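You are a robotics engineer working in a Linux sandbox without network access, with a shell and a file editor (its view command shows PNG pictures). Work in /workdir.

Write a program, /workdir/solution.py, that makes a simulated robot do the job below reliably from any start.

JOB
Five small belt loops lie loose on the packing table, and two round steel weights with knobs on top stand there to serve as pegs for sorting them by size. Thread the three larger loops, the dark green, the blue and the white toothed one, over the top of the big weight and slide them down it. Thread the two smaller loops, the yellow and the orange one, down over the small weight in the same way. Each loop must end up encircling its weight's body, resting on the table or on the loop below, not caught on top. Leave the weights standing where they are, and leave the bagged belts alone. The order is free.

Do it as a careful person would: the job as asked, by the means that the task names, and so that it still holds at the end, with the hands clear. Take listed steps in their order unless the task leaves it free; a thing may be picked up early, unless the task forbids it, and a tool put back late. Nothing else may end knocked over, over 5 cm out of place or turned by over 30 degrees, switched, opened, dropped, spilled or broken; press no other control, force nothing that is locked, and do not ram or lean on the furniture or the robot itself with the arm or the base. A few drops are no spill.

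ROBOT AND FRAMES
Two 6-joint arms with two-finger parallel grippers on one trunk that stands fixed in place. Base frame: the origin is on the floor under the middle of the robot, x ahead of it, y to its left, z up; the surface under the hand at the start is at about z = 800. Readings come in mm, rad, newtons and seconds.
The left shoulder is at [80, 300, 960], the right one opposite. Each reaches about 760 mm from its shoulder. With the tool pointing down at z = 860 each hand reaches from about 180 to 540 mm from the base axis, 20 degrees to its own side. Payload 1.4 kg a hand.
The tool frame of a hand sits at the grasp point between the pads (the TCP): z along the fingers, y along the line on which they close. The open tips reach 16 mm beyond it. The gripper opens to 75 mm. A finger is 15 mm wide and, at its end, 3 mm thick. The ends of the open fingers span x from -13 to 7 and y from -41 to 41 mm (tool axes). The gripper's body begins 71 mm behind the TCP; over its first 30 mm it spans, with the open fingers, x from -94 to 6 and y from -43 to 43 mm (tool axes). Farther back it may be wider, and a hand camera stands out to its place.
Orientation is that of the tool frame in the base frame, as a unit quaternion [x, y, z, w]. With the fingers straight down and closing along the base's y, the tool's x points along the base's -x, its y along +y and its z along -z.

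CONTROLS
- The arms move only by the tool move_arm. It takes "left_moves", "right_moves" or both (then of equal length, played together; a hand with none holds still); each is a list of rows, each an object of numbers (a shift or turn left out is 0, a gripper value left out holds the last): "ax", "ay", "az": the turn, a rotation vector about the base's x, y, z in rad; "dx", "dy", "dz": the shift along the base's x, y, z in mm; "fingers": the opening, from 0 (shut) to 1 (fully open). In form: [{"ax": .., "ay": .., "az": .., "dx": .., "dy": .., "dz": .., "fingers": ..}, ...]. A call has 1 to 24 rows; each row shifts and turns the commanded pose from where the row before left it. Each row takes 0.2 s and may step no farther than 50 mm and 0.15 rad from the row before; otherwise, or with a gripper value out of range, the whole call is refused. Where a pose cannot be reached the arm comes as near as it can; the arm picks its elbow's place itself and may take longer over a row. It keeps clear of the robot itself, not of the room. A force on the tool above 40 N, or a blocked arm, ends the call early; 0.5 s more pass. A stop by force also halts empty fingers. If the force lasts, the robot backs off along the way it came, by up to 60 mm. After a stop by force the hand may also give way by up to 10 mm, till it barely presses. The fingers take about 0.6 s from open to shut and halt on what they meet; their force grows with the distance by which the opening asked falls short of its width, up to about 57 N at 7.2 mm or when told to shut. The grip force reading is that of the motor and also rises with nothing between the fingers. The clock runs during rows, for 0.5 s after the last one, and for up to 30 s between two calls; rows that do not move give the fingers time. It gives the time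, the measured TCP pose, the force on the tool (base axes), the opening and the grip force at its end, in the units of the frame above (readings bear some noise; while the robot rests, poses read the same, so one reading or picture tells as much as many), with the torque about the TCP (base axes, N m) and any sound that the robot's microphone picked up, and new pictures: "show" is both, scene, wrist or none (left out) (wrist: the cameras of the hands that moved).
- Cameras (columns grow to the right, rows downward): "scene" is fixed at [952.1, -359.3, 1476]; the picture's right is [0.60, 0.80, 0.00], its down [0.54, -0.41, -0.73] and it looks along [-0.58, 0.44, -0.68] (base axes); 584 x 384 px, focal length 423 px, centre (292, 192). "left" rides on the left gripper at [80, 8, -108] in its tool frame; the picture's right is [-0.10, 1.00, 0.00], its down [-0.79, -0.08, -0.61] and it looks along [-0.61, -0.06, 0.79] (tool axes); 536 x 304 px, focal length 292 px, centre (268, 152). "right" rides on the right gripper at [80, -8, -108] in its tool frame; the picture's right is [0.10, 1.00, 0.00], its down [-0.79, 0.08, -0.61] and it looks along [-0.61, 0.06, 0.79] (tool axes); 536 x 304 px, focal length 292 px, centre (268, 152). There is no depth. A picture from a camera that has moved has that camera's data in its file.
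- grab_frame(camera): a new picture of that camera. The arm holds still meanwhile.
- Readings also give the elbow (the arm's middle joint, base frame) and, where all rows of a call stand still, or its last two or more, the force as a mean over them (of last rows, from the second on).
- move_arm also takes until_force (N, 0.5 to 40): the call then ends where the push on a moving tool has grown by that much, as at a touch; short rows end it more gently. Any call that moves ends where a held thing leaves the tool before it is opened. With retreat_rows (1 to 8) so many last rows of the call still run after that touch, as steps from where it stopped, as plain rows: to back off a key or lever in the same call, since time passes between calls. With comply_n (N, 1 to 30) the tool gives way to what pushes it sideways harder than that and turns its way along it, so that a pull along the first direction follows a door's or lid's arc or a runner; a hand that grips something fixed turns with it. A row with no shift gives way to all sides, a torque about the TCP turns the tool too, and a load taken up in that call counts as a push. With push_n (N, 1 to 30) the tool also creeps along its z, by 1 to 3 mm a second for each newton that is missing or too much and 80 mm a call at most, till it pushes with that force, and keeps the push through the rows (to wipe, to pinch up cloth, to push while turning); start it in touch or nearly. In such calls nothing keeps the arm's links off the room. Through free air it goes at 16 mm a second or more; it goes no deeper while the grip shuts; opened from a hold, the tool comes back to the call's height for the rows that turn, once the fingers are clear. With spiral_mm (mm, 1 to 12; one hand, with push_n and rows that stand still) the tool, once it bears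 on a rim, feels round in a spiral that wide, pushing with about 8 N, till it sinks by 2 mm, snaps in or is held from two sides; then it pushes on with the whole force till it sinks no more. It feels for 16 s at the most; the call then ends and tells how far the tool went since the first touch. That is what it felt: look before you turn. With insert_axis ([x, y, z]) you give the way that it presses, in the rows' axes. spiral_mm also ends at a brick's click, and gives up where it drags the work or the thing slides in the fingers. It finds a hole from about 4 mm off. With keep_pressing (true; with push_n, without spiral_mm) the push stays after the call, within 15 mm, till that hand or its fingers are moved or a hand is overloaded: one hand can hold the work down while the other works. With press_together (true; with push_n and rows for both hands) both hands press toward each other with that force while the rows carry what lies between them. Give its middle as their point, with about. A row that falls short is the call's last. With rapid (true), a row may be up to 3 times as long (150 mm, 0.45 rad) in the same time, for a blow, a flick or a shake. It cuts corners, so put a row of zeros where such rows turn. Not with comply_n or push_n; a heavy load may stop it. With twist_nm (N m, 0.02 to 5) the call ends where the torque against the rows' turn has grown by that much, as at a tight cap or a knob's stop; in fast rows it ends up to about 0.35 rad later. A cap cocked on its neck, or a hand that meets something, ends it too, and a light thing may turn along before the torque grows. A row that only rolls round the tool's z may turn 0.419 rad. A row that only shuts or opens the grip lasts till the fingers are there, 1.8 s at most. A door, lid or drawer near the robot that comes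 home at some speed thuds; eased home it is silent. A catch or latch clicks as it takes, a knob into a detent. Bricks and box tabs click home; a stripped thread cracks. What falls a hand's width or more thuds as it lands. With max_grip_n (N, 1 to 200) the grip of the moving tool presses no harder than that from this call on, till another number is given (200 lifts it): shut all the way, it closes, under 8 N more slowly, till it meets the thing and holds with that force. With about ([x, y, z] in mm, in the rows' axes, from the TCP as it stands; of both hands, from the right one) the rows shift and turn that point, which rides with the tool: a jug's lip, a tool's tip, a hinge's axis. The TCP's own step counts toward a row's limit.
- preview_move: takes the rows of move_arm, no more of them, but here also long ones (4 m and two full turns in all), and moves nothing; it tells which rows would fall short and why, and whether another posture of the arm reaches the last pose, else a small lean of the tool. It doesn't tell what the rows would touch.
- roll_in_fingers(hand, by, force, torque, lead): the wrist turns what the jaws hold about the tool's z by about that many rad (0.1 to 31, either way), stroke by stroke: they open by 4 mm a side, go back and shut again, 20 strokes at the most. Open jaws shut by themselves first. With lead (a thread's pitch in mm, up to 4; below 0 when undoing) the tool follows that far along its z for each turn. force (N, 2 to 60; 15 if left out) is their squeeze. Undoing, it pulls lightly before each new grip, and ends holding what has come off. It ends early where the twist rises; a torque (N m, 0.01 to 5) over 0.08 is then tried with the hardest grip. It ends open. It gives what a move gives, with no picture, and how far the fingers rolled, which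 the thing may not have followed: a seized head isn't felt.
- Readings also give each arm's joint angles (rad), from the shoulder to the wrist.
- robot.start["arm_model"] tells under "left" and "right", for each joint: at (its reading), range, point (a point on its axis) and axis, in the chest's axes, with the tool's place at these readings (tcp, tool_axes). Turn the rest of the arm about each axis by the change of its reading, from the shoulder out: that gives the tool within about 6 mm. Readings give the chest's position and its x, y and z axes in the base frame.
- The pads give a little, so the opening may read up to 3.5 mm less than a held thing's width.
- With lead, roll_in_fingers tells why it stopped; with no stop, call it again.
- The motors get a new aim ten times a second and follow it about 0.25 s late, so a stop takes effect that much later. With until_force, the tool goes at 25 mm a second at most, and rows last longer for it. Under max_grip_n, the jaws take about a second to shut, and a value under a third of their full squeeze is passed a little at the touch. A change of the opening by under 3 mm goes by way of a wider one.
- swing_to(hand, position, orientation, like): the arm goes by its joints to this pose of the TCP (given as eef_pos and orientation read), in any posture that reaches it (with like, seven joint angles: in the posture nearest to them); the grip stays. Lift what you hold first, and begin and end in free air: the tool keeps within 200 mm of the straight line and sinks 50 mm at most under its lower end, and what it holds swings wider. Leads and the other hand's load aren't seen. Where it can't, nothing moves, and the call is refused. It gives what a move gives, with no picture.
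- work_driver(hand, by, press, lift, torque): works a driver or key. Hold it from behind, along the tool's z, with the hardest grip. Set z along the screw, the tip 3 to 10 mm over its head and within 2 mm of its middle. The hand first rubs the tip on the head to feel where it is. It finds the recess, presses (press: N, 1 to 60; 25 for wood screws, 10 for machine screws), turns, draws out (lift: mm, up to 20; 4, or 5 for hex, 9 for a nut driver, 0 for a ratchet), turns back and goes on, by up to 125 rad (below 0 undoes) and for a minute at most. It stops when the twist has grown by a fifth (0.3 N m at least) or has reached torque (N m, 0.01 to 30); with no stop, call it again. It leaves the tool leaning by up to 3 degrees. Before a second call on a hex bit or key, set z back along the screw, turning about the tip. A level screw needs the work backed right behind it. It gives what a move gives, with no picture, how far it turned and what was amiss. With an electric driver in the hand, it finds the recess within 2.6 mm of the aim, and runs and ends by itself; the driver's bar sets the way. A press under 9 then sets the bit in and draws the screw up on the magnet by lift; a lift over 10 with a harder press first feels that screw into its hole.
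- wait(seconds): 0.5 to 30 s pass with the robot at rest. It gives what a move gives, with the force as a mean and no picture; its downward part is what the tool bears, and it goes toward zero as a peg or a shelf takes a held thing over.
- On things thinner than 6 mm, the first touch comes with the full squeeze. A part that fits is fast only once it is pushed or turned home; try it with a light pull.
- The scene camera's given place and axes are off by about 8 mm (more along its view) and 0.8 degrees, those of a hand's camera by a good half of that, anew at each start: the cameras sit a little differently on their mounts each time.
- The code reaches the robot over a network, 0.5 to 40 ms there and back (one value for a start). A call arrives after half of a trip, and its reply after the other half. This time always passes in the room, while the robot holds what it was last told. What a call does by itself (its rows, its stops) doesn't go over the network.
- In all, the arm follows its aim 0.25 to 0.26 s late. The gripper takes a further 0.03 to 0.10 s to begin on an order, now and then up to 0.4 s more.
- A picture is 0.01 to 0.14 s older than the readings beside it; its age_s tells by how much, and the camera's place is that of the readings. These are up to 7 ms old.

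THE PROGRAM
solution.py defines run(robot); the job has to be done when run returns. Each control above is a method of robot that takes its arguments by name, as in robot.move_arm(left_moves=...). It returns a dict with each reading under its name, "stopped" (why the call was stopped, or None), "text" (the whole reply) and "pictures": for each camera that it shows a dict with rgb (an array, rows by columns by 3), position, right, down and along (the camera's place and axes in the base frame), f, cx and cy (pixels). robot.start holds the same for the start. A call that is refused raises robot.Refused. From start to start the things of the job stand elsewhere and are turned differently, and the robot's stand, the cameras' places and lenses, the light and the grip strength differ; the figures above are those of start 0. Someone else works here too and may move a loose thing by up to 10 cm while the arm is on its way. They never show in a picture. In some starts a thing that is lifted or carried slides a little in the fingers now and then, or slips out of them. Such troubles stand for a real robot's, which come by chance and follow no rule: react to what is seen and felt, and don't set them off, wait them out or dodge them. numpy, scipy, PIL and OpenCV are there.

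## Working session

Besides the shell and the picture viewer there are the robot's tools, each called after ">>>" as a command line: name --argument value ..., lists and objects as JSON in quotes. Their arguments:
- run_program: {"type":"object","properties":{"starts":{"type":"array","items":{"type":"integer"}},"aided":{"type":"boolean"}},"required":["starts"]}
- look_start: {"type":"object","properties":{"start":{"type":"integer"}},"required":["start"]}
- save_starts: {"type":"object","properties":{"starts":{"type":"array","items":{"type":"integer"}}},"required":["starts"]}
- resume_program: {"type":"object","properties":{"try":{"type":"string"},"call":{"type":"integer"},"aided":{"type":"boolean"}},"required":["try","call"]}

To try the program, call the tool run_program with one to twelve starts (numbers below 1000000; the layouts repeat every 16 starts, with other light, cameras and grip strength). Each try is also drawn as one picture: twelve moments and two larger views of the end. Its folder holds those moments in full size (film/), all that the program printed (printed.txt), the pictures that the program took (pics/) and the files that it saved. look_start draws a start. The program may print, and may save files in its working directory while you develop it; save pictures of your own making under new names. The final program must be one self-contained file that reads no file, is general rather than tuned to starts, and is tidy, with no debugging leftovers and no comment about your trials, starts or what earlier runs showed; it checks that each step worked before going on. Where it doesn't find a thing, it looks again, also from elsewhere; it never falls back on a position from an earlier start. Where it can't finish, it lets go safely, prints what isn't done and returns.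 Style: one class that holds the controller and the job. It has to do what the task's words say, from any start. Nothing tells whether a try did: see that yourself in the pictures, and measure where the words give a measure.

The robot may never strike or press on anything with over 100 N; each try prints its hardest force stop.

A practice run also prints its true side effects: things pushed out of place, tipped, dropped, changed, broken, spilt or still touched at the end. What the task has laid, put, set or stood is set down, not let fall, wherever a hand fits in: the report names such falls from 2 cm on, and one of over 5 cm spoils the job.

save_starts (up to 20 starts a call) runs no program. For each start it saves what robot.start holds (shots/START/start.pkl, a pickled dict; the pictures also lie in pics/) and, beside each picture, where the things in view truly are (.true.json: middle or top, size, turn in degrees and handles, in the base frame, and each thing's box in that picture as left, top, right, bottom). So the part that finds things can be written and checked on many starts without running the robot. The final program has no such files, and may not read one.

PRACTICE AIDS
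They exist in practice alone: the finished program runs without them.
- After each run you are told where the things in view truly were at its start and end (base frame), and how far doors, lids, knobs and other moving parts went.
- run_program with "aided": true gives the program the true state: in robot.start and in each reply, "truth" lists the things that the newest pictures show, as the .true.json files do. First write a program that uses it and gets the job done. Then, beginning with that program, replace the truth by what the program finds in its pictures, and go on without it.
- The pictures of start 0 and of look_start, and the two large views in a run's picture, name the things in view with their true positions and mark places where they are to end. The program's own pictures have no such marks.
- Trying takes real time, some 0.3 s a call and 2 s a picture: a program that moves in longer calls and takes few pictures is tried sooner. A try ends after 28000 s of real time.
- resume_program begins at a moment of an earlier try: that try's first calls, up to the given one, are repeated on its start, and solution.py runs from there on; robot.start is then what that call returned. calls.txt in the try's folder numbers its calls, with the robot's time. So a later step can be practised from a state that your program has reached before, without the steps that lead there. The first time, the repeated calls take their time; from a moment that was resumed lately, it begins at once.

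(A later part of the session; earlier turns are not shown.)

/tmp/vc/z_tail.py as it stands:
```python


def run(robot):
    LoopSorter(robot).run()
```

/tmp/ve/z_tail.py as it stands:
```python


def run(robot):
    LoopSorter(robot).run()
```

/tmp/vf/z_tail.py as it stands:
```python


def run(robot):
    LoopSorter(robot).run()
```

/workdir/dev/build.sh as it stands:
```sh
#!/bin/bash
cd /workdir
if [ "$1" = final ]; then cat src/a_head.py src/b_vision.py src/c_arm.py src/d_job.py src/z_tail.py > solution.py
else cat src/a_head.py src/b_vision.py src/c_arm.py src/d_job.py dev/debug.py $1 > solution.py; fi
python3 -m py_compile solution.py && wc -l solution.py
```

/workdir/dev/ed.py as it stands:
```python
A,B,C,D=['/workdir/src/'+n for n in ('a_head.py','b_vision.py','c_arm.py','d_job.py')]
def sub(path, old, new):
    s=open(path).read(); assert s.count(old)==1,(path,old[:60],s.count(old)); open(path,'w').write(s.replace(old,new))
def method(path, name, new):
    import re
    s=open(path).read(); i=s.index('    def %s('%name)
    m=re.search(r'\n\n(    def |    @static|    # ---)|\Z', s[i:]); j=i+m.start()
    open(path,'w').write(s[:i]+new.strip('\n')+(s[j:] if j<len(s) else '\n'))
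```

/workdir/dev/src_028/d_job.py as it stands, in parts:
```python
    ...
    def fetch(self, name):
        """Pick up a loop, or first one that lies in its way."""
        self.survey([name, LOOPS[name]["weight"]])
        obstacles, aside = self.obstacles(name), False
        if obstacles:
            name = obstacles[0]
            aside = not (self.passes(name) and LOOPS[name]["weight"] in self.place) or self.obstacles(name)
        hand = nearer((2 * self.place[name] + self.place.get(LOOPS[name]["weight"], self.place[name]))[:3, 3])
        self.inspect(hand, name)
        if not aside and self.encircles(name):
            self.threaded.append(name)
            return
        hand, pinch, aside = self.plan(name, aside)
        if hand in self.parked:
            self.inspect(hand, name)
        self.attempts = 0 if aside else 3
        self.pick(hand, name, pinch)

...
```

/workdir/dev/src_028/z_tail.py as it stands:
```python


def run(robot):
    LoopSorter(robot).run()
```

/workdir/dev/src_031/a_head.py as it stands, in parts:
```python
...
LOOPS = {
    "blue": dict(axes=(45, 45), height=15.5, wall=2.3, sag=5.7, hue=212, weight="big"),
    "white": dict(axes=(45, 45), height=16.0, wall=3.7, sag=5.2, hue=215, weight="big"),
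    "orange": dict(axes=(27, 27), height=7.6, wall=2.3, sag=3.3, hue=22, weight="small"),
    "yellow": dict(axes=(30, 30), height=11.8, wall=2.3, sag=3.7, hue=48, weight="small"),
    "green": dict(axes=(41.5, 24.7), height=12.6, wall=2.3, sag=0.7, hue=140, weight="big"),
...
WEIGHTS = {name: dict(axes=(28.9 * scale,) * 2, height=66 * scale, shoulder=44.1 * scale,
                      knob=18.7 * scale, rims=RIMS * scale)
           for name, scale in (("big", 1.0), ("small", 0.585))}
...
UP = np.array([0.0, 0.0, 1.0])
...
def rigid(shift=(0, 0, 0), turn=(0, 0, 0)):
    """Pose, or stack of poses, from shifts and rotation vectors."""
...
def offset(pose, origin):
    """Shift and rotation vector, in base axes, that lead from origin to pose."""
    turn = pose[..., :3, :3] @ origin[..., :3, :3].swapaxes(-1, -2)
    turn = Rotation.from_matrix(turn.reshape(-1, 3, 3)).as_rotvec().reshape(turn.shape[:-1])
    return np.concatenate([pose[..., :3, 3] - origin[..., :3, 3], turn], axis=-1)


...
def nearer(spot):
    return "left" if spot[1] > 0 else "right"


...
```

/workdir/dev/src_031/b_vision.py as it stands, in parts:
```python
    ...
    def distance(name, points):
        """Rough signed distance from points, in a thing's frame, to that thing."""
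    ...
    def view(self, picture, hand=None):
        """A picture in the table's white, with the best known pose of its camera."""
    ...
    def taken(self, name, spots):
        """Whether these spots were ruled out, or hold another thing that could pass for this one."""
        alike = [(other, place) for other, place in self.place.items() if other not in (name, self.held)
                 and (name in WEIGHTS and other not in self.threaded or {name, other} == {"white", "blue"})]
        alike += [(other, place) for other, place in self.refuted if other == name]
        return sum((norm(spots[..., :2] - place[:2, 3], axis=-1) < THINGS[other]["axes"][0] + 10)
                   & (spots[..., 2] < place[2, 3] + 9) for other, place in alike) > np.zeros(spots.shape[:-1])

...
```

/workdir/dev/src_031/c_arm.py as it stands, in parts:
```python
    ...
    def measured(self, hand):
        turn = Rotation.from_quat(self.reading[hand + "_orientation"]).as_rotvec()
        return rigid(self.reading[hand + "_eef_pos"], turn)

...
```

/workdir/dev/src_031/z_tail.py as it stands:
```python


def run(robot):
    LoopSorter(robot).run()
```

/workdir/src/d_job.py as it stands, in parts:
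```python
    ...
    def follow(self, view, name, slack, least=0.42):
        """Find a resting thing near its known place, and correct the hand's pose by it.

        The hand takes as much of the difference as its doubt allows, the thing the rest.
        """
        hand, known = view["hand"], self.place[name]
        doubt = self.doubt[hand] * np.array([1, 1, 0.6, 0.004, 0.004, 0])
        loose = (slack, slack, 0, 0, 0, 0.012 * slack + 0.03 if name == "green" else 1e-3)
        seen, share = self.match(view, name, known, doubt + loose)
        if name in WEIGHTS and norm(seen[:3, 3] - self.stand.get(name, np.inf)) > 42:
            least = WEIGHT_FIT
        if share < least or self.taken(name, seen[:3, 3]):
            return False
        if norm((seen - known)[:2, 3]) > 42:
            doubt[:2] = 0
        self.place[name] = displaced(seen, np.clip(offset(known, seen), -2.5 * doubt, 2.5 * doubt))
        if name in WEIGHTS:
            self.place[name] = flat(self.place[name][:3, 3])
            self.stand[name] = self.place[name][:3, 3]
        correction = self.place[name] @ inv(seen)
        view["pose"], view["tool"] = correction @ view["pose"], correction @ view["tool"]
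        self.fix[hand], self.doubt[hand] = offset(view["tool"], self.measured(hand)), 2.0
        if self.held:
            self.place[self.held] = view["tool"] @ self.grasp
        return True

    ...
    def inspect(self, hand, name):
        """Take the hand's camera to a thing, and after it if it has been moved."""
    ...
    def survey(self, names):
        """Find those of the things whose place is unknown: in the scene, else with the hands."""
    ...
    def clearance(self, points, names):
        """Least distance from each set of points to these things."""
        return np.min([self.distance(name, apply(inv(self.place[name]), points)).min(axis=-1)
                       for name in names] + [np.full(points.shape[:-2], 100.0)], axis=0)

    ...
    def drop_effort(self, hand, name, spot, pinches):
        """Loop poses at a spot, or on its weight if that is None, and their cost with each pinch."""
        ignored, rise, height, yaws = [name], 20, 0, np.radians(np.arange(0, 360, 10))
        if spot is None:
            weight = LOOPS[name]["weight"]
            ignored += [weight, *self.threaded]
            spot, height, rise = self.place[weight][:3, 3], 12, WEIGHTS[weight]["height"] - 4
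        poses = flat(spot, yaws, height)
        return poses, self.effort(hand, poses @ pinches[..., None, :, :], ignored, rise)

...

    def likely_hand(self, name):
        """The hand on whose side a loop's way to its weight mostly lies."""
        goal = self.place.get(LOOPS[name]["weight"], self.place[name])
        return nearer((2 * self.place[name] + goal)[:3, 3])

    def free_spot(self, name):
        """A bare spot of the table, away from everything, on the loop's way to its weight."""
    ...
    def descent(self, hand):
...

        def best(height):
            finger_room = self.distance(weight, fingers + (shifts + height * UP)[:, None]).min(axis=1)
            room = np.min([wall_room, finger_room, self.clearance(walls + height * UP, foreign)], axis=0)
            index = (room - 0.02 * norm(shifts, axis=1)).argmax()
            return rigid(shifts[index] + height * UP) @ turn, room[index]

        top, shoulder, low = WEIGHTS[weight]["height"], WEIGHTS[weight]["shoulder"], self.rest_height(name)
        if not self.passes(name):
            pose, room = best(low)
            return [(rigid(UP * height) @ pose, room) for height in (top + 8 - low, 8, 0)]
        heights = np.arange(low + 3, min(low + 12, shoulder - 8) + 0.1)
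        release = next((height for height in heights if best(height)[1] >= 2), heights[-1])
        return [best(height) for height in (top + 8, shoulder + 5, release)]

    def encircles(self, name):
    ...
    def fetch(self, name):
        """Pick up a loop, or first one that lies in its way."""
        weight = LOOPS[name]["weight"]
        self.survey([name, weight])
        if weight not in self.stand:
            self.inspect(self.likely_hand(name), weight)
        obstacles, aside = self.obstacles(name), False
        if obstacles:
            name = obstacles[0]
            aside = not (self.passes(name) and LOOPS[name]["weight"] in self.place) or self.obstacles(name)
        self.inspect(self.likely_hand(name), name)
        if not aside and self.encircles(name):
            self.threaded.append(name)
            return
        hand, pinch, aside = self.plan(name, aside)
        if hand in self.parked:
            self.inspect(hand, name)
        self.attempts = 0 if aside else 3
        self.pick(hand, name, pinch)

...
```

View /workdir/view/s.png

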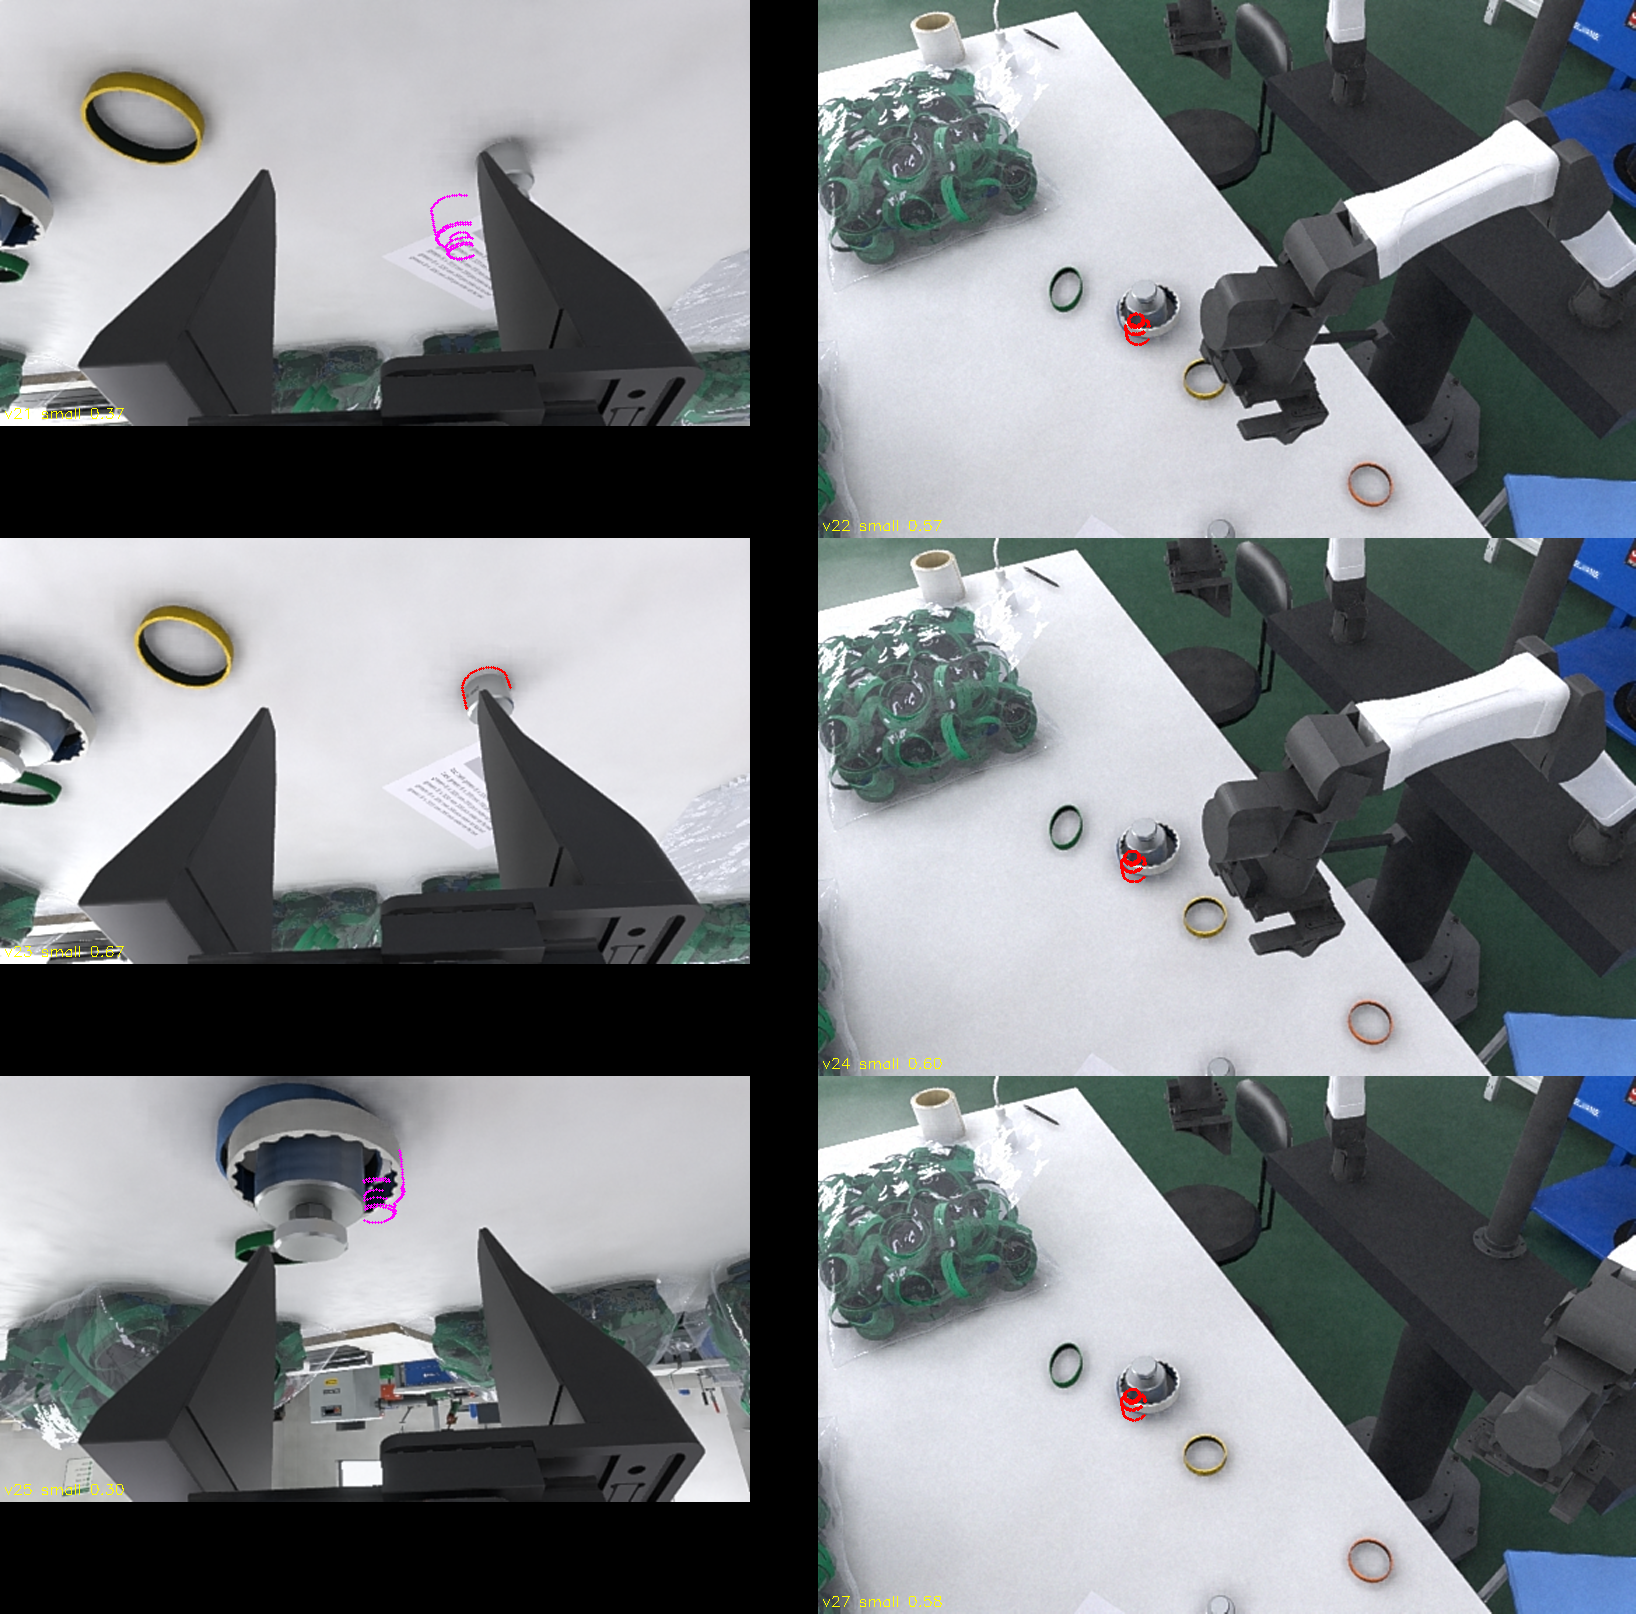

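```bash
cd /workdir && python3 - <<'E'
exec(open('dev/ed.py').read())
sub(D,'''        weight = LOOPS[name]["weight"]
        self.survey([name, weight])
        if weight not in self.stand:
            self.inspect(self.likely_hand(name), weight)
''','''        self.survey([name, LOOPS[name]["weight"]])
''')
sub(D,'''        self.inspect(self.likely_hand(name), name)
''','''        goal = self.place.get(LOOPS[name]["weight"], self.place[name])
        self.inspect(nearer((2 * self.place[name] + goal)[:3, 3]), name)
''')
sub(D,'''    def likely_hand(self, name):
        """The hand on whose side a loop's way to its weight mostly lies."""
        goal = self.place.get(LOOPS[name]["weight"], self.place[name])
        return nearer((2 * self.place[name] + goal)[:3, 3])

''','')
sub(D,'''        self.fix[hand], self.doubt[hand] = offset(view["tool"], self.measured(hand)), 2.0
''','''        self.fix[hand] = offset(view["tool"], self.measured(hand))
        self.doubt[hand] = max(2.0, 0.4 * self.doubt[hand]) if name in WEIGHTS else 2.0
''')
sub(B,'''        alike = [(other, place) for other, place in self.place.items() if other not in (name, self.held)
                 and (name in WEIGHTS and other not in self.threaded or {name, other} == {"white", "blue"})]
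''','''        own = [name, self.held] + [loop for loop in self.threaded if LOOPS[loop]["weight"] == name]
        alike = [(other, place) for other, place in self.place.items()
                 if other not in own and (name in WEIGHTS or {name, other} == {"white", "blue"})]
''')
sub(D,'''        def best(height):
            finger_room = self.distance(weight, fingers + (shifts + height * UP)[:, None]).min(axis=1)
            room = np.min([wall_room, finger_room, self.clearance(walls + height * UP, foreign)], axis=0)
            index = (room - 0.02 * norm(shifts, axis=1)).argmax()
            return rigid(shifts[index] + height * UP) @ turn, room[index]
''','''        def best(height, above=0.0):
            finger_room = self.distance(weight, fingers + (shifts + height * UP)[:, None]).min(axis=1)
            room = np.min([wall_room, finger_room, self.clearance(walls + height * UP, foreign)], axis=0)
            index = (room - 0.02 * norm(shifts, axis=1)).argmax()
            return rigid(shifts[index] + (height + above) * UP) @ turn, room[index]
''')
sub(D,'''            pose, room = best(low)
            return [(rigid(UP * height) @ pose, room) for height in (top + 8 - low, 8, 0)]
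''','''            return [best(low, above) for above in (top + 8 - low, 8, 0)]
''')
sub(D,'''        return [best(height) for height in (top + 8, shoulder + 5, release)]
''','''        return [best(top + 8), best(shoulder - 4, above=9), best(release)]
''')
E
awk 'length>110' src/*.py; grep -h DESCENT runs/035_*/trace.txt | sed -e 's/array//g; s/  */ /g' | cut -c10-130 | sort -k2,2 | awk '{print}' | head -70
```

```text
DESCENT blue (([ 0., 0., 74.]), 8.1) (([ 0. , 0. , 49.1]), 8.1) (([ 0. , 5.5, 12. ]), 1.6)
DESCENT blue (([ 0., 0., 74.]), 8.1) (([ 0. , 0. , 49.1]), 8.1) (([ 1.5, -3.5, 19. ]), 4.2)
DESCENT blue (([ 0., 0., 74.]), 8.1) (([ 0. , 0. , 49.1]), 8.1) (([-2. , -5.5, 10. ]), 2.2)
DESCENT blue (([ 0., 0., 74.]), 8.1) (([ 0. , 0. , 49.1]), 8.1) (([-5. , -0.5, 12. ]), -1.8)
DESCENT blue (([ 0., 0., 74.]), 8.1) (([ 0. , 0. , 49.1]), 8.1) (([-5. , 4.5, 12. ]), 1.4)
DESCENT blue (([ 0., 0., 74.]), 8.1) (([ 0. , 0. , 49.1]), 8.1) (([-5.5, 2.5, 11. ]), 2.0)
DESCENT blue (([ 0., 0., 74.]), 8.1) (([ 0. , 0. , 49.1]), 8.1) (([-5.5, 4.5, 12. ]), 0.9)
DESCENT blue (([ 0., 0., 74.]), 8.1) (([ 0. , 0. , 49.1]), 8.1) (([-6.5, 1.5, 12. ]), 1.4)
DESCENT blue (([ 0., 0., 74.]), 8.1) (([ 0. , 0. , 49.1]), 8.1) (([-7. , 2.5, 12. ]), -0.0)
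DESCENT blue (([ 0., 0., 74.]), 8.1) (([ 0. , 0. , 49.1]), 8.1) (([-7., 1., 12.]), 1.0)
DESCENT blue (([ 0., 0., 74.]), 8.1) (([ 0. , 0. , 49.1]), 8.1) (([-7.5, -1. , 12. ]), -1.2)
DESCENT blue (([ 0., 0., 74.]), 8.1) (([ 0. , 0. , 49.1]), 8.1) (([-7.5, 0.5, 12. ]), 0.6)
 DESCENT green (([ 0., 0., 74.]), 3.0) (([ 0. , 0. , 52.1]), 3.0) (([ 0. , 0. , 44.1]), 3.0)
 DESCENT green (([ 0., 0., 74.]), 3.0) (([ 0. , 0. , 52.1]), 3.0) (([ 0. , 0. , 44.1]), 3.0)
 DESCENT green (([ 0., 0., 74.]), 3.0) (([ 0. , 0. , 52.1]), 3.0) (([ 0. , 0. , 44.1]), 3.0)
 DESCENT green (([ 0., 0., 74.]), 3.0) (([ 0. , 0. , 52.1]), 3.0) (([ 0. , 0. , 44.1]), 3.0)
 DESCENT green (([ 0., 0., 74.]), 3.0) (([ 0. , 0. , 52.1]), 3.0) (([ 0. , 0. , 44.1]), 3.0)
 DESCENT green (([ 0., 0., 74.]), 3.0) (([ 0. , 0. , 52.1]), 3.0) (([ 0. , 0. , 44.1]), 3.0)
 DESCENT green (([ 0., 0., 74.]), 3.0) (([ 0. , 0. , 52.1]), 3.0) (([ 0. , 0. , 44.1]), 3.0)
 DESCENT green (([ 0., 3., 74.]), 3.0) (([ 0. , 3. , 52.1]), 3.0) (([ 0. , 3. , 44.1]), 3.0)
 DESCENT green (([ 1., -2., 74.]), 2.6) (([ 1. , -2. , 52.1]), 2.6) (([ 1. , -2. , 44.1]), 2.6)
 DESCENT green (([ 1.5, -2. , 74. ]), 2.9) (([ 1.5, -2. , 52.1]), 2.9) (([ 1.5, -2. , 44.1]), 2.9)
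 DESCENT green (([-1. , 5.5, 74. ]), 2.7) (([-1. , 5.5, 52.1]), 2.7) (([-1. , 5.5, 44.1]), 2.7)
 DESCENT green (([-2., 0., 74.]), 3.1) (([-2. , 0. , 52.1]), 3.1) (([-2. , 0. , 44.1]), 3.1)
 DESCENT orange (([ 0. , 0. , 46.6]), 4.5) (([ 0. , 0. , 30.8]), 4.5) (([ 0. , 2.5, 12. ]), 2.0)
 DESCENT orange (([ 0. , 0. , 46.6]), 4.5) (([ 0. , 0. , 30.8]), 4.5) (([ 0. , 3.5, 12. ]), 1.0)
 DESCENT orange (([ 0. , 0. , 46.6]), 4.5) (([ 0. , 0. , 30.8]), 4.5) (([ 0., 2., 12.]), 2.5)
 DESCENT orange (([ 0. , 0. , 46.6]), 4.5) (([ 0. , 0. , 30.8]), 4.5) (([ 1. , 3.5, 12. ]), 0.7)
 DESCENT orange (([ 0. , 0. , 46.6]), 4.5) (([ 0. , 0. , 30.8]), 4.5) (([ 1.5, 3.5, 12. ]), 0.5)
 DESCENT orange (([ 0. , 0. , 46.6]), 4.5) (([ 0. , 0. , 30.8]), 4.5) (([-0.5, 3. , 12. ]), 1.3)
 DESCENT orange (([ 0. , 0. , 46.6]), 4.5) (([ 0. , 0. , 30.8]), 4.5) (([-1., 3., 12.]), 1.3)
 DESCENT orange (([ 0. , 0. , 46.6]), 4.5) (([ 0. , 0. , 30.8]), 4.5) (([-1.5, 3.5, 12. ]), 0.7)
 DESCENT orange (([ 0. , 0. , 46.6]), 4.5) (([ 0. , 0. , 30.8]), 4.5) (([-2. , -2.5, 12. ]), 0.9)
 DESCENT orange (([ 0. , 0. , 46.6]), 4.5) (([ 0. , 0. , 30.8]), 4.5) (([-2.5, -1.5, 12. ]), 1.4)
 DESCENT orange (([ 0. , 0. , 46.6]), 4.5) (([ 0. , 0. , 30.8]), 4.5) (([-2.5, -1.5, 17.8]), 1.6)
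 DESCENT orange (([ 0. , 0. , 46.6]), 4.5) (([ 0. , 0. , 30.8]), 4.5) (([-2.5, -2.5, 12. ]), 1.0)
 DESCENT orange (([ 0. , 0. , 46.6]), 4.5) (([ 0. , 0. , 30.8]), 4.5) (([-3.5, -0.5, 12. ]), 0.9)
 DESCENT orange (([ 0. , 0. , 46.6]), 4.5) (([ 0. , 0. , 30.8]), 4.5) (([-3.5, -1. , 12. ]), 0.8)
 DESCENT orange (([ 0. , 0. , 46.6]), 4.5) (([ 0. , 0.5, 30.8]), 4.0) (([ 1.5, 3.5, 12. ]), -0.3)
 DESCENT white (([ 0., 0., 74.]), 7.2) (([ 0. , 0. , 49.1]), 7.2) (([-4.5, 1. , 18.5]), 2.5)
DESCENT white (([ 0., 0., 74.]), 7.2) (([ 0. , 0. , 49.1]), 7.2) (([ 0.5, -4.5, 18.5]), 2.6)
DESCENT white (([ 0., 0., 74.]), 7.2) (([ 0. , 0. , 49.1]), 7.2) (([ 0.5, 5. , 22.5]), 2.2)
DESCENT white (([ 0., 0., 74.]), 7.2) (([ 0. , 0. , 49.1]), 7.2) (([ 1. , -3.5, 18.5]), 3.5)
DESCENT white (([ 0., 0., 74.]), 7.2) (([ 0. , 0. , 49.1]), 7.2) (([ 1. , -4.5, 12. ]), 2.5)
DESCENT white (([ 0., 0., 74.]), 7.2) (([ 0. , 0. , 49.1]), 7.2) (([-1.5, 4.5, 20.5]), 2.3)
DESCENT white (([ 0., 0., 74.]), 7.2) (([ 0. , 0. , 49.1]), 7.2) (([-3. , 3. , 18.5]), 3.0)
DESCENT white (([ 0., 0., 74.]), 7.2) (([ 0. , 0. , 49.1]), 7.2) (([-4. , -2.5, 21.5]), 2.3)
DESCENT white (([ 0., 0., 74.]), 7.2) (([ 0. , 0. , 49.1]), 7.2) (([-4. , 1. , 18.5]), 3.1)
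DESCENT white (([ 0., 0., 74.]), 7.2) (([ 0. , 0. , 49.1]), 7.2) (([-4.5, 1. , 18.5]), 2.6)
DESCENT white (([ 0., 0., 74.]), 7.2) (([ 0. , 0. , 49.1]), 7.2) (([-4.5, 2.5, 18.5]), 2.1)
DESCENT white (([ 0., 0., 74.]), 7.2) (([ 0. , 0. , 49.1]), 7.2) (([-5. , 0. , 18.5]), 2.2)
 DESCENT yellow (([ 0. , 0. , 46.6]), 7.1) (([ 0. , -1. , 30.8]), 6.1) (([-3.5, -3.5, 12. ]), 2.2)
 DESCENT yellow (([ 0. , 0. , 46.6]), 7.1) (([ 0. , 0. , 30.8]), 6.9) (([ 1.5, 3. , 10.6]), 2.6)
 DESCENT yellow (([ 0. , 0. , 46.6]), 7.1) (([ 0. , 0. , 30.8]), 7.1) (([ 0. , 4. , 10.6]), 3.1)
 DESCENT yellow (([ 0. , 0. , 46.6]), 7.1) (([ 0. , 0. , 30.8]), 7.1) (([ 1.5, 3.5, 10.6]), 3.2)
 DESCENT yellow (([ 0. , 0. , 46.6]), 7.1) (([ 0. , 0. , 30.8]), 7.1) (([-0.5, 3.5, 10.6]), 3.5)
 DESCENT yellow (([ 0. , 0. , 46.6]), 7.1) (([ 0. , 0. , 30.8]), 7.1) (([-1.5, 3. , 10.6]), 3.3)
 DESCENT yellow (([ 0. , 0. , 46.6]), 7.1) (([ 0. , 0. , 30.8]), 7.1) (([-2. , -2. , 10.6]), 4.2)
 DESCENT yellow (([ 0. , 0. , 46.6]), 7.1) (([ 0. , 0. , 30.8]), 7.1) (([-3. , -2. , 10.6]), 3.4)
 DESCENT yellow (([ 0. , 0. , 46.6]), 7.1) (([ 0. , 0. , 30.8]), 7.1) (([-3. , -2. , 10.6]), 3.5)
 DESCENT yellow (([ 0. , 0. , 46.6]), 7.1) (([ 0. , 1. , 30.8]), 6.1) (([ 0. , 4. , 10.6]), 3.1)
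 DESCENT yellow (([ 0. , 0. , 46.6]), 7.1) (([ 1. , 1. , 30.8]), 5.7) (([ 4. , 3. , 10.6]), 2.0)
 DESCENT yellow (([ 0. , 0. , 46.6]), 7.1) (([-0.5, -1. , 30.8]), 6.0) (([-3.5, -3.5, 11. ]), 2.2)
 DESCENT yellow (([ 0. , 0. , 46.6]), 7.1) (([-0.5, 0.5, 30.8]), 6.3) (([-1.5, 3.5, 10.6]), 3.2)
 DESCENT yellow (([ 0. , 0. , 46.6]), 7.1) (([-0.5, 0.5, 30.8]), 6.4) (([-1. , 3.5, 10.6]), 3.5)
```

```bash
cd /workdir && dev/build.sh && rm -rf dev/src_031 && cp -r src dev/src_036
```

```text
1144 solution.py
```

>>> run_program --starts '[135,131,134,137,139,140,141,142,143,144,145,146]' --aided true

```text
start 135: the program ran to its end; ended at 237 s after 148 calls; force stops 0; side effects: none; picture: runs/036_start135/film.png
truly, at the start (base frame, mm): 60 mm flat belt middle [383.0, 90.0, 806.0], turned -113.0 degrees; check weight middle [466.0, 110.0, 819.0], turned 90.0 degrees; 54 mm flat belt middle [377.0, 322.0, 804.0], turned -71.0 degrees; 90 mm timing belt middle [412.0, -68.0, 808.0], turned 127.0 degrees; check weight middle [545.0, -40.0, 833.0], turned 98.0 degrees; 90 mm flat belt middle [432.0, -205.0, 808.0], turned 87.0 degrees; green belt middle [658.0, -166.0, 806.0], turned -148.0 degrees; packing list middle [740.0, 280.0, 800.0], its own corners [[686.0, 163.0, 800.0], [868.0, 268.0, 801.0], [794.0, 397.0, 800.0], [612.0, 292.0, 800.0]], 100% lying open; bag of belts middle [701.0, -562.0, 890.0], turned 93.0 degrees; roll of clear tape middle [640.0, 660.0, 830.0], turned 90.0 degrees
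truly, at the end (base frame, mm): 60 mm flat belt middle [462.0, 109.0, 806.0], turned -130.0 degrees; check weight middle [467.0, 112.0, 819.0], turned 91.0 degrees; 54 mm flat belt middle [467.0, 107.0, 816.0], turned -106.0 degrees; 90 mm timing belt middle [540.0, -36.0, 824.0], turned 130.0 degrees; check weight middle [545.0, -40.0, 833.0], turned 99.0 degrees; 90 mm flat belt middle [539.0, -37.0, 808.0], turned 112.0 degrees; green belt middle [547.0, -41.0, 850.0], turned -98.0 degrees; roll of clear tape middle [640.0, 660.0, 830.0], turned 90.0 degrees
Done: the blue loop lies round the body of the big weight.
Done: the white loop lies round the body of the big weight.
Done: the orange loop lies round the body of the small weight.
Done: the yellow loop lies round the body of the small weight.
Not done in full: the green loop lies round the neck of the big weight, on its shoulder. Its hole is narrower than the body.

start 131: the program ran to its end; ended at 243 s after 157 calls; force stops 0; side effects: none; picture: runs/036_start131/film.png
truly, at the start (base frame, mm): 60 mm flat belt middle [376.0, 67.0, 806.0], turned 85.0 degrees; check weight middle [487.0, 179.0, 819.0], turned -52.0 degrees; 54 mm flat belt middle [354.0, 241.0, 804.0], turned -20.0 degrees; 90 mm timing belt middle [408.0, -72.0, 808.0], turned -27.0 degrees; check weight middle [544.0, -75.0, 833.0], turned 95.0 degrees; 90 mm flat belt middle [432.0, -201.0, 808.0], turned -35.0 degrees; green belt middle [594.0, -248.0, 806.0], turned -85.0 degrees; packing list middle [740.0, 280.0, 800.0], its own corners [[686.0, 163.0, 800.0], [868.0, 268.0, 801.0], [794.0, 397.0, 800.0], [612.0, 292.0, 800.0]], 100% lying open; bag of belts middle [701.0, -562.0, 890.0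], turned 93.0 degrees
truly, at the end (base frame, mm): 60 mm flat belt middle [483.0, 180.0, 814.0], turned 110.0 degrees; check weight middle [486.0, 174.0, 819.0], turned -53.0 degrees; 54 mm flat belt middle [486.0, 176.0, 804.0], turned -9.0 degrees; 90 mm timing belt middle [541.0, -73.0, 824.0], turned -12.0 degrees; check weight middle [544.0, -75.0, 833.0], turned 95.0 degrees; 90 mm flat belt middle [537.0, -73.0, 808.0], turned -12.0 degrees; green belt middle [546.0, -77.0, 850.0], turned -55.0 degrees
Setback: the white loop is not seen in the fingers.
Setback: the white loop is not seen in the fingers.
Done: the blue loop lies round the body of the big weight.
Done: the white loop lies round the body of the big weight.
Done: the orange loop lies round the body of the small weight.
Done: the yellow loop lies round the body of the small weight.
Not done in full: the green loop lies round the neck of the big weight, on its shoulder. Its hole is narrower than the body.

start 134: the program ran to its end; ended at 303 s after 185 calls; force stops 0; side effects: none; picture: runs/036_start134/film.png
truly, at the start (base frame, mm): 60 mm flat belt middle [447.0, 7.0, 806.0], turned -78.0 degrees; check weight middle [631.0, 130.0, 819.0], turned 3.0 degrees; 54 mm flat belt middle [465.0, 171.0, 804.0], turned 45.0 degrees; 90 mm timing belt middle [466.0, -126.0, 808.0], turned 8.0 degrees; check weight middle [609.0, -88.0, 833.0], turned 73.0 degrees; 90 mm flat belt middle [425.0, -241.0, 808.0], turned 71.0 degrees; green belt middle [617.0, -242.0, 806.0], turned 80.0 degrees
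truly, at the end (base frame, mm): 60 mm flat belt middle [636.0, 139.0, 814.0], turned -68.0 degrees; check weight middle [633.0, 134.0, 819.0], turned 2.0 degrees; 54 mm flat belt middle [631.0, 132.0, 804.0], turned 37.0 degrees; 90 mm timing belt middle [602.0, -86.0, 824.0], turned 43.0 degrees; check weight middle [609.0, -88.0, 833.0], turned 73.0 degrees; 90 mm flat belt middle [603.0, -86.0, 808.0], turned 104.0 degrees; green belt middle [608.0, -85.0, 850.0], turned 95.0 degrees
Setback: the white loop is no longer in the fingers.
Setback: stopped in row 1 (right hand): the held thing left the tool; the commanded pose is now the measured one.
Setback: the big weight is not under the loop.
Done: the blue loop lies round the body of the big weight.
Done: the white loop lies round the body of the big weight.
Done: the orange loop lies round the body of the small weight.
Done: the yellow loop lies round the body of the small weight.
Not done in full: the green loop lies round the neck of the big weight, on its shoulder. Its hole is narrower than the body.

start 137: the program ran to its end; ended at 255 s after 156 calls; force stops 0; side effects: none; picture: runs/036_start137/film.png
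truly, at the start (base frame, mm): 60 mm flat belt middle [581.0, 111.0, 806.0], turned -148.0 degrees; check weight middle [605.0, 237.0, 819.0], turned -44.0 degrees; 54 mm flat belt middle [469.0, 342.0, 804.0], turned -47.0 degrees; 90 mm timing belt middle [499.0, 4.0, 808.0], turned 164.0 degrees; check weight middle [606.0, -30.0, 833.0], turned 74.0 degrees; 90 mm flat belt middle [459.0, -124.0, 808.0], turned 170.0 degrees; green belt middle [698.0, -137.0, 806.0], turned -115.0 degrees
truly, at the end (base frame, mm): 60 mm flat belt middle [601.0, 233.0, 814.0], turned -138.0 degrees; check weight middle [607.0, 236.0, 819.0], turned -44.0 degrees; 54 mm flat belt middle [606.0, 238.0, 804.0], turned -49.0 degrees; 90 mm timing belt middle [605.0, -23.0, 824.0], turned 160.0 degrees; check weight middle [606.0, -30.0, 833.0], turned 74.0 degrees; 90 mm flat belt middle [603.0, -37.0, 808.0], turned 176.0 degrees; green belt middle [606.0, -33.0, 850.0], turned -98.0 degrees
Done: the blue loop lies round the body of the big weight.
Done: the white loop lies round the body of the big weight.
Done: the orange loop lies round the body of the small weight.
Done: the yellow loop lies round the body of the small weight.
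Not done in full: the green loop lies round the neck of the big weight, on its shoulder. Its hole is narrower than the body.

start 139: the program ran to its end; ended at 301 s after 191 calls; force stops 0; side effects: none; picture: runs/036_start139/film.png
truly, at the start (base frame, mm): 60 mm flat belt middle [334.0, 149.0, 806.0], turned -54.0 degrees; check weight middle [470.0, 253.0, 819.0], turned 36.0 degrees; 54 mm flat belt middle [390.0, 338.0, 804.0], turned -66.0 degrees; 90 mm timing belt middle [343.0, -37.0, 808.0], turned -168.0 degrees; check weight middle [467.0, 68.0, 833.0], turned -40.0 degrees; 90 mm flat belt middle [384.0, -155.0, 808.0], turned 118.0 degrees; green belt middle [614.0, -95.0, 806.0], turned -160.0 degrees; packing list middle [740.0, 330.0, 800.0], its own corners [[686.0, 213.0, 800.0], [868.0, 318.0, 801.0], [794.0, 447.0, 800.0], [612.0, 342.0, 800.0]], 100% lying open; bag of belts middle [701.0, -512.0, 890.0], turned 93.0 degrees
truly, at the end (base frame, mm): 60 mm flat belt middle [465.0, 239.0, 814.0], turned -37.0 degrees; check weight middle [467.0, 245.0, 819.0], turned 33.0 degrees; 54 mm flat belt middle [469.0, 248.0, 804.0], turned -65.0 degrees; 90 mm timing belt middle [461.0, 65.0, 824.0], turned -96.0 degrees; check weight middle [467.0, 68.0, 833.0], turned -40.0 degrees; 90 mm flat belt middle [469.0, 62.0, 808.0], turned 140.0 degrees; green belt middle [465.0, 70.0, 850.0], turned 170.0 degrees
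Setback: the white loop is not seen in the fingers.
Setback: the white loop is not seen in the fingers.
Setback: the white loop is not seen in the fingers.
Done: the blue loop lies round the body of the big weight.
Done: the white loop lies round the body of the big weight.
Done: the orange loop lies round the body of the small weight.
Done: the yellow loop lies round the body of the small weight.
Not done in full: the green loop lies round the neck of the big weight, on its shoulder. Its hole is narrower than the body.

start 140: the program ran to its end; ended at 248 s after 159 calls; force stops 0; side effects: none; picture: runs/036_start140/film.png
truly, at the start (base frame, mm): 60 mm flat belt middle [406.0, 80.0, 806.0], turned -41.0 degrees; check weight middle [532.0, 142.0, 819.0], turned 9.0 degrees; 54 mm flat belt middle [471.0, 231.0, 804.0], turned 46.0 degrees; 90 mm timing belt middle [379.0, -34.0, 808.0], turned -73.0 degrees; check weight middle [527.0, 33.0, 833.0], turned 150.0 degrees; 90 mm flat belt middle [459.0, -182.0, 808.0], turned 23.0 degrees; green belt middle [602.0, -149.0, 806.0], turned 97.0 degrees; packing list middle [740.0, 280.0, 800.0], its own corners [[686.0, 163.0, 800.0], [868.0, 268.0, 801.0], [794.0, 397.0, 800.0], [612.0, 292.0, 800.0]], 100% lying open; bag of belts middle [701.0, -562.0, 890.0], turned 93.0 degrees
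truly, at the end (base frame, mm): 60 mm flat belt middle [530.0, 133.0, 814.0], turned -18.0 degrees; check weight middle [532.0, 138.0, 819.0], turned 9.0 degrees; 54 mm flat belt middle [532.0, 141.0, 804.0], turned 62.0 degrees; 90 mm timing belt middle [521.0, 35.0, 824.0], turned -83.0 degrees; check weight middle [527.0, 33.0, 833.0], turned 150.0 degrees; 90 mm flat belt middle [526.0, 26.0, 808.0], turned 17.0 degrees; green belt middle [526.0, 36.0, 850.0], turned 108.0 degrees
Done: the blue loop lies round the body of the big weight.
Done: the white loop lies round the body of the big weight.
Done: the orange loop lies round the body of the small weight.
Done: the yellow loop lies round the body of the small weight.
Not done in full: the green loop lies round the neck of the big weight, on its shoulder. Its hole is narrower than the body.

start 141: the program ran to its end; ended at 287 s after 179 calls; force stops 0; side effects: none; picture: runs/036_start141/film.png
truly, at the start (base frame, mm): 60 mm flat belt middle [486.0, 117.0, 806.0], turned 104.0 degrees; check weight middle [572.0, 146.0, 819.0], turned 63.0 degrees; 54 mm flat belt middle [391.0, 205.0, 804.0], turned 33.0 degrees; 90 mm timing belt middle [431.0, -48.0, 808.0], turned 160.0 degrees; check weight middle [549.0, 15.0, 833.0], turned -64.0 degrees; 90 mm flat belt middle [450.0, -160.0, 808.0], turned 90.0 degrees; green belt middle [624.0, -162.0, 806.0], turned 27.0 degrees; packing list middle [790.0, 330.0, 800.0], its own corners [[736.0, 213.0, 800.0], [918.0, 318.0, 801.0], [844.0, 447.0, 800.0], [662.0, 342.0, 800.0]], 100% lying open; bag of belts middle [751.0, -512.0, 890.0], turned 93.0 degrees
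truly, at the end (base frame, mm): 60 mm flat belt middle [575.0, 157.0, 814.0], turned 123.0 degrees; check weight middle [575.0, 151.0, 819.0], turned 63.0 degrees; 54 mm flat belt middle [574.0, 148.0, 804.0], turned 35.0 degrees; 90 mm timing belt middle [547.0, 10.0, 824.0], turned 142.0 degrees; check weight middle [549.0, 15.0, 833.0], turned -64.0 degrees; 90 mm flat belt middle [548.0, 8.0, 808.0], turned 83.0 degrees; green belt middle [549.0, 14.0, 850.0], turned 85.0 degrees
Setback: the blue loop is not under the hand.
Setback: the orange loop caught on the small weight.
Done: the blue loop lies round the body of the big weight.
Done: the white loop lies round the body of the big weight.
Done: the orange loop lies round the body of the small weight.
Done: the yellow loop lies round the body of the small weight.
Not done in full: the green loop lies round the neck of the big weight, on its shoulder. Its hole is narrower than the body.

start 142: the program ran to its end; ended at 266 s after 170 calls; force stops 0; side effects: none; picture: runs/036_start142/film.png
truly, at the start (base frame, mm): 60 mm flat belt middle [489.0, 103.0, 806.0], turned 173.0 degrees; check weight middle [580.0, 147.0, 819.0], turned -154.0 degrees; 54 mm flat belt middle [405.0, 198.0, 804.0], turned -142.0 degrees; 90 mm timing belt middle [475.0, -24.0, 808.0], turned -29.0 degrees; check weight middle [597.0, 7.0, 833.0], turned 95.0 degrees; 90 mm flat belt middle [397.0, -179.0, 808.0], turned -74.0 degrees; green belt middle [620.0, -173.0, 806.0], turned 68.0 degrees; packing list middle [790.0, 280.0, 800.0], its own corners [[736.0, 163.0, 800.0], [918.0, 268.0, 801.0], [844.0, 397.0, 800.0], [662.0, 292.0, 800.0]], 100% lying open
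truly, at the end (base frame, mm): 60 mm flat belt middle [579.0, 149.0, 814.0], turned -177.0 degrees; check weight middle [581.0, 143.0, 819.0], turned -155.0 degrees; 54 mm flat belt middle [581.0, 146.0, 804.0], turned -106.0 degrees; 90 mm timing belt middle [592.0, 11.0, 824.0], turned -20.0 degrees; check weight middle [597.0, 7.0, 833.0], turned 96.0 degrees; 90 mm flat belt middle [592.0, 11.0, 808.0], turned -80.0 degrees; green belt middle [599.0, 10.0, 850.0], turned 73.0 degrees
Setback: the fingers did not close on the wall of the yellow loop.
Done: the blue loop lies round the body of the big weight.
Done: the white loop lies round the body of the big weight.
Done: the orange loop lies round the body of the small weight.
Done: the yellow loop lies round the body of the small weight.
Not done in full: the green loop lies round the neck of the big weight, on its shoulder. Its hole is narrower than the body.

start 143: the program ran to its end; ended at 345 s after 212 calls; force stops 0; side effects: none; picture: runs/036_start143/film.png
truly, at the start (base frame, mm): 60 mm flat belt middle [388.0, 111.0, 806.0], turned -130.0 degrees; check weight middle [490.0, 223.0, 819.0], turned 2.0 degrees; 54 mm flat belt middle [415.0, 240.0, 804.0], turned 99.0 degrees; 90 mm timing belt middle [444.0, 7.0, 808.0], turned -166.0 degrees; check weight middle [574.0, 38.0, 833.0], turned 135.0 degrees; 90 mm flat belt middle [439.0, -139.0, 808.0], turned 169.0 degrees; green belt middle [702.0, -144.0, 806.0], turned 62.0 degrees; packing list middle [790.0, 330.0, 800.0], its own corners [[736.0, 213.0, 800.0], [918.0, 318.0, 801.0], [844.0, 447.0, 800.0], [662.0, 342.0, 800.0]], 100% lying open; bag of belts middle [751.0, -512.0, 890.0], turned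 93.0 degrees
truly, at the end (base frame, mm): 60 mm flat belt middle [490.0, 232.0, 814.0], turned -103.0 degrees; check weight middle [491.0, 225.0, 819.0], turned 1.0 degrees; 54 mm flat belt middle [491.0, 223.0, 804.0], turned 108.0 degrees; 90 mm timing belt middle [568.0, 37.0, 824.0], turned -171.0 degrees; check weight middle [574.0, 38.0, 833.0], turned 134.0 degrees; 90 mm flat belt middle [567.0, 36.0, 808.0], turned -139.0 degrees; green belt middle [575.0, 37.0, 850.0], turned 84.0 degrees
Setback: the blue loop is not under the hand.
Setback: the blue loop is no longer in the fingers.
Setback: the big weight is out of reach with this grip.
Setback: the orange loop caught on the small weight.
Done: the blue loop lies round the body of the big weight.
Done: the white loop lies round the body of the big weight.
Done: the orange loop lies round the body of the small weight.
Done: the yellow loop lies round the body of the small weight.
Not done in full: the green loop lies round the neck of the big weight, on its shoulder. Its hole is narrower than the body.

start 144: the program ran to its end; ended at 251 s after 156 calls; force stops 0; side effects: none; picture: runs/036_start144/film.png
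truly, at the start (base frame, mm): 60 mm flat belt middle [412.0, 70.0, 806.0], turned -34.0 degrees; check weight middle [592.0, 124.0, 819.0], turned -86.0 degrees; 54 mm flat belt middle [496.0, 207.0, 804.0], turned 77.0 degrees; 90 mm timing belt middle [438.0, -44.0, 808.0], turned 93.0 degrees; check weight middle [528.0, 51.0, 833.0], turned 10.0 degrees; 90 mm flat belt middle [429.0, -193.0, 808.0], turned -157.0 degrees; green belt middle [611.0, -147.0, 806.0], turned 49.0 degrees; packing list middle [790.0, 280.0, 800.0], its own corners [[736.0, 163.0, 800.0], [918.0, 268.0, 801.0], [844.0, 397.0, 800.0], [662.0, 292.0, 800.0]], 100% lying open
truly, at the end (base frame, mm): 60 mm flat belt middle [591.0, 124.0, 814.0], turned 0.0 degrees; check weight middle [591.0, 120.0, 819.0], turned -88.0 degrees; 54 mm flat belt middle [592.0, 124.0, 804.0], turned 76.0 degrees; 90 mm timing belt middle [528.0, 57.0, 824.0], turned 100.0 degrees; check weight middle [528.0, 51.0, 833.0], turned 10.0 degrees; 90 mm flat belt middle [521.0, 53.0, 808.0], turned -132.0 degrees; green belt middle [529.0, 46.0, 850.0], turned 86.0 degrees
Done: the blue loop lies round the body of the big weight.
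Done: the white loop lies round the body of the big weight.
Done: the orange loop lies round the body of the small weight.
Done: the yellow loop lies round the body of the small weight.
Not done in full: the green loop lies round the neck of the big weight, on its shoulder. Its hole is narrower than the body.

start 145: the program ran to its end; ended at 291 s after 181 calls; force stops 0; side effects: none; picture: runs/036_start145/film.png
truly, at the start (base frame, mm): 60 mm flat belt middle [421.0, 39.0, 806.0], turned -113.0 degrees; check weight middle [570.0, 154.0, 819.0], turned 45.0 degrees; 54 mm flat belt middle [417.0, 187.0, 804.0], turned -151.0 degrees; 90 mm timing belt middle [481.0, -84.0, 808.0], turned 81.0 degrees; check weight middle [575.0, 0.0, 833.0], turned -15.0 degrees; 90 mm flat belt middle [454.0, -203.0, 808.0], turned 110.0 degrees; green belt middle [699.0, -123.0, 806.0], turned 17.0 degrees; packing list middle [790.0, 280.0, 800.0], its own corners [[736.0, 163.0, 800.0], [918.0, 268.0, 801.0], [844.0, 397.0, 800.0], [662.0, 292.0, 800.0]], 100% lying open
truly, at the end (base frame, mm): 60 mm flat belt middle [572.0, 153.0, 813.0], turned -80.0 degrees; check weight middle [572.0, 158.0, 819.0], turned 47.0 degrees; 54 mm flat belt middle [572.0, 155.0, 804.0], turned -140.0 degrees; 90 mm timing belt middle [576.0, -6.0, 824.0], turned 81.0 degrees; check weight middle [575.0, 0.0, 833.0], turned -15.0 degrees; 90 mm flat belt middle [569.0, 3.0, 808.0], turned 138.0 degrees; green belt middle [574.0, 5.0, 850.0], turned 112.0 degrees
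Setback: the green loop caught on the big weight.
Done: the blue loop lies round the body of the big weight.
Done: the white loop lies round the body of the big weight.
Done: the orange loop lies round the body of the small weight.
Done: the yellow loop lies round the body of the small weight.
Not done in full: the green loop lies round the neck of the big weight, on its shoulder. Its hole is narrower than the body.

start 146: the program ran to its end; ended at 238 s after 146 calls; force stops 0; side effects: none; picture: runs/036_start146/film.png
truly, at the start (base frame, mm): 60 mm flat belt middle [427.0, 34.0, 806.0], turned 92.0 degrees; check weight middle [504.0, 163.0, 819.0], turned -102.0 degrees; 54 mm flat belt middle [396.0, 230.0, 804.0], turned -111.0 degrees; 90 mm timing belt middle [444.0, -66.0, 808.0], turned 154.0 degrees; check weight middle [565.0, -44.0, 833.0], turned -178.0 degrees; 90 mm flat belt middle [414.0, -203.0, 808.0], turned -35.0 degrees; green belt middle [566.0, -146.0, 806.0], turned 33.0 degrees; packing list middle [790.0, 280.0, 800.0], its own corners [[736.0, 163.0, 800.0], [918.0, 268.0, 801.0], [844.0, 397.0, 800.0], [662.0, 292.0, 800.0]], 100% lying open
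truly, at the end (base frame, mm): 60 mm flat belt middle [504.0, 163.0, 814.0], turned 131.0 degrees; check weight middle [503.0, 159.0, 819.0], turned -102.0 degrees; 54 mm flat belt middle [502.0, 162.0, 804.0], turned -69.0 degrees; 90 mm timing belt middle [559.0, -42.0, 824.0], turned 159.0 degrees; check weight middle [565.0, -44.0, 833.0], turned -178.0 degrees; 90 mm flat belt middle [560.0, -40.0, 808.0], turned -21.0 degrees; green belt middle [566.0, -46.0, 850.0], turned 79.0 degrees
Done: the blue loop lies round the body of the big weight.
Done: the white loop lies round the body of the big weight.
Done: the orange loop lies round the body of the small weight.
Done: the yellow loop lies round the body of the small weight.
Not done in full: the green loop lies round the neck of the big weight, on its shoulder. Its hole is narrower than the body.
```

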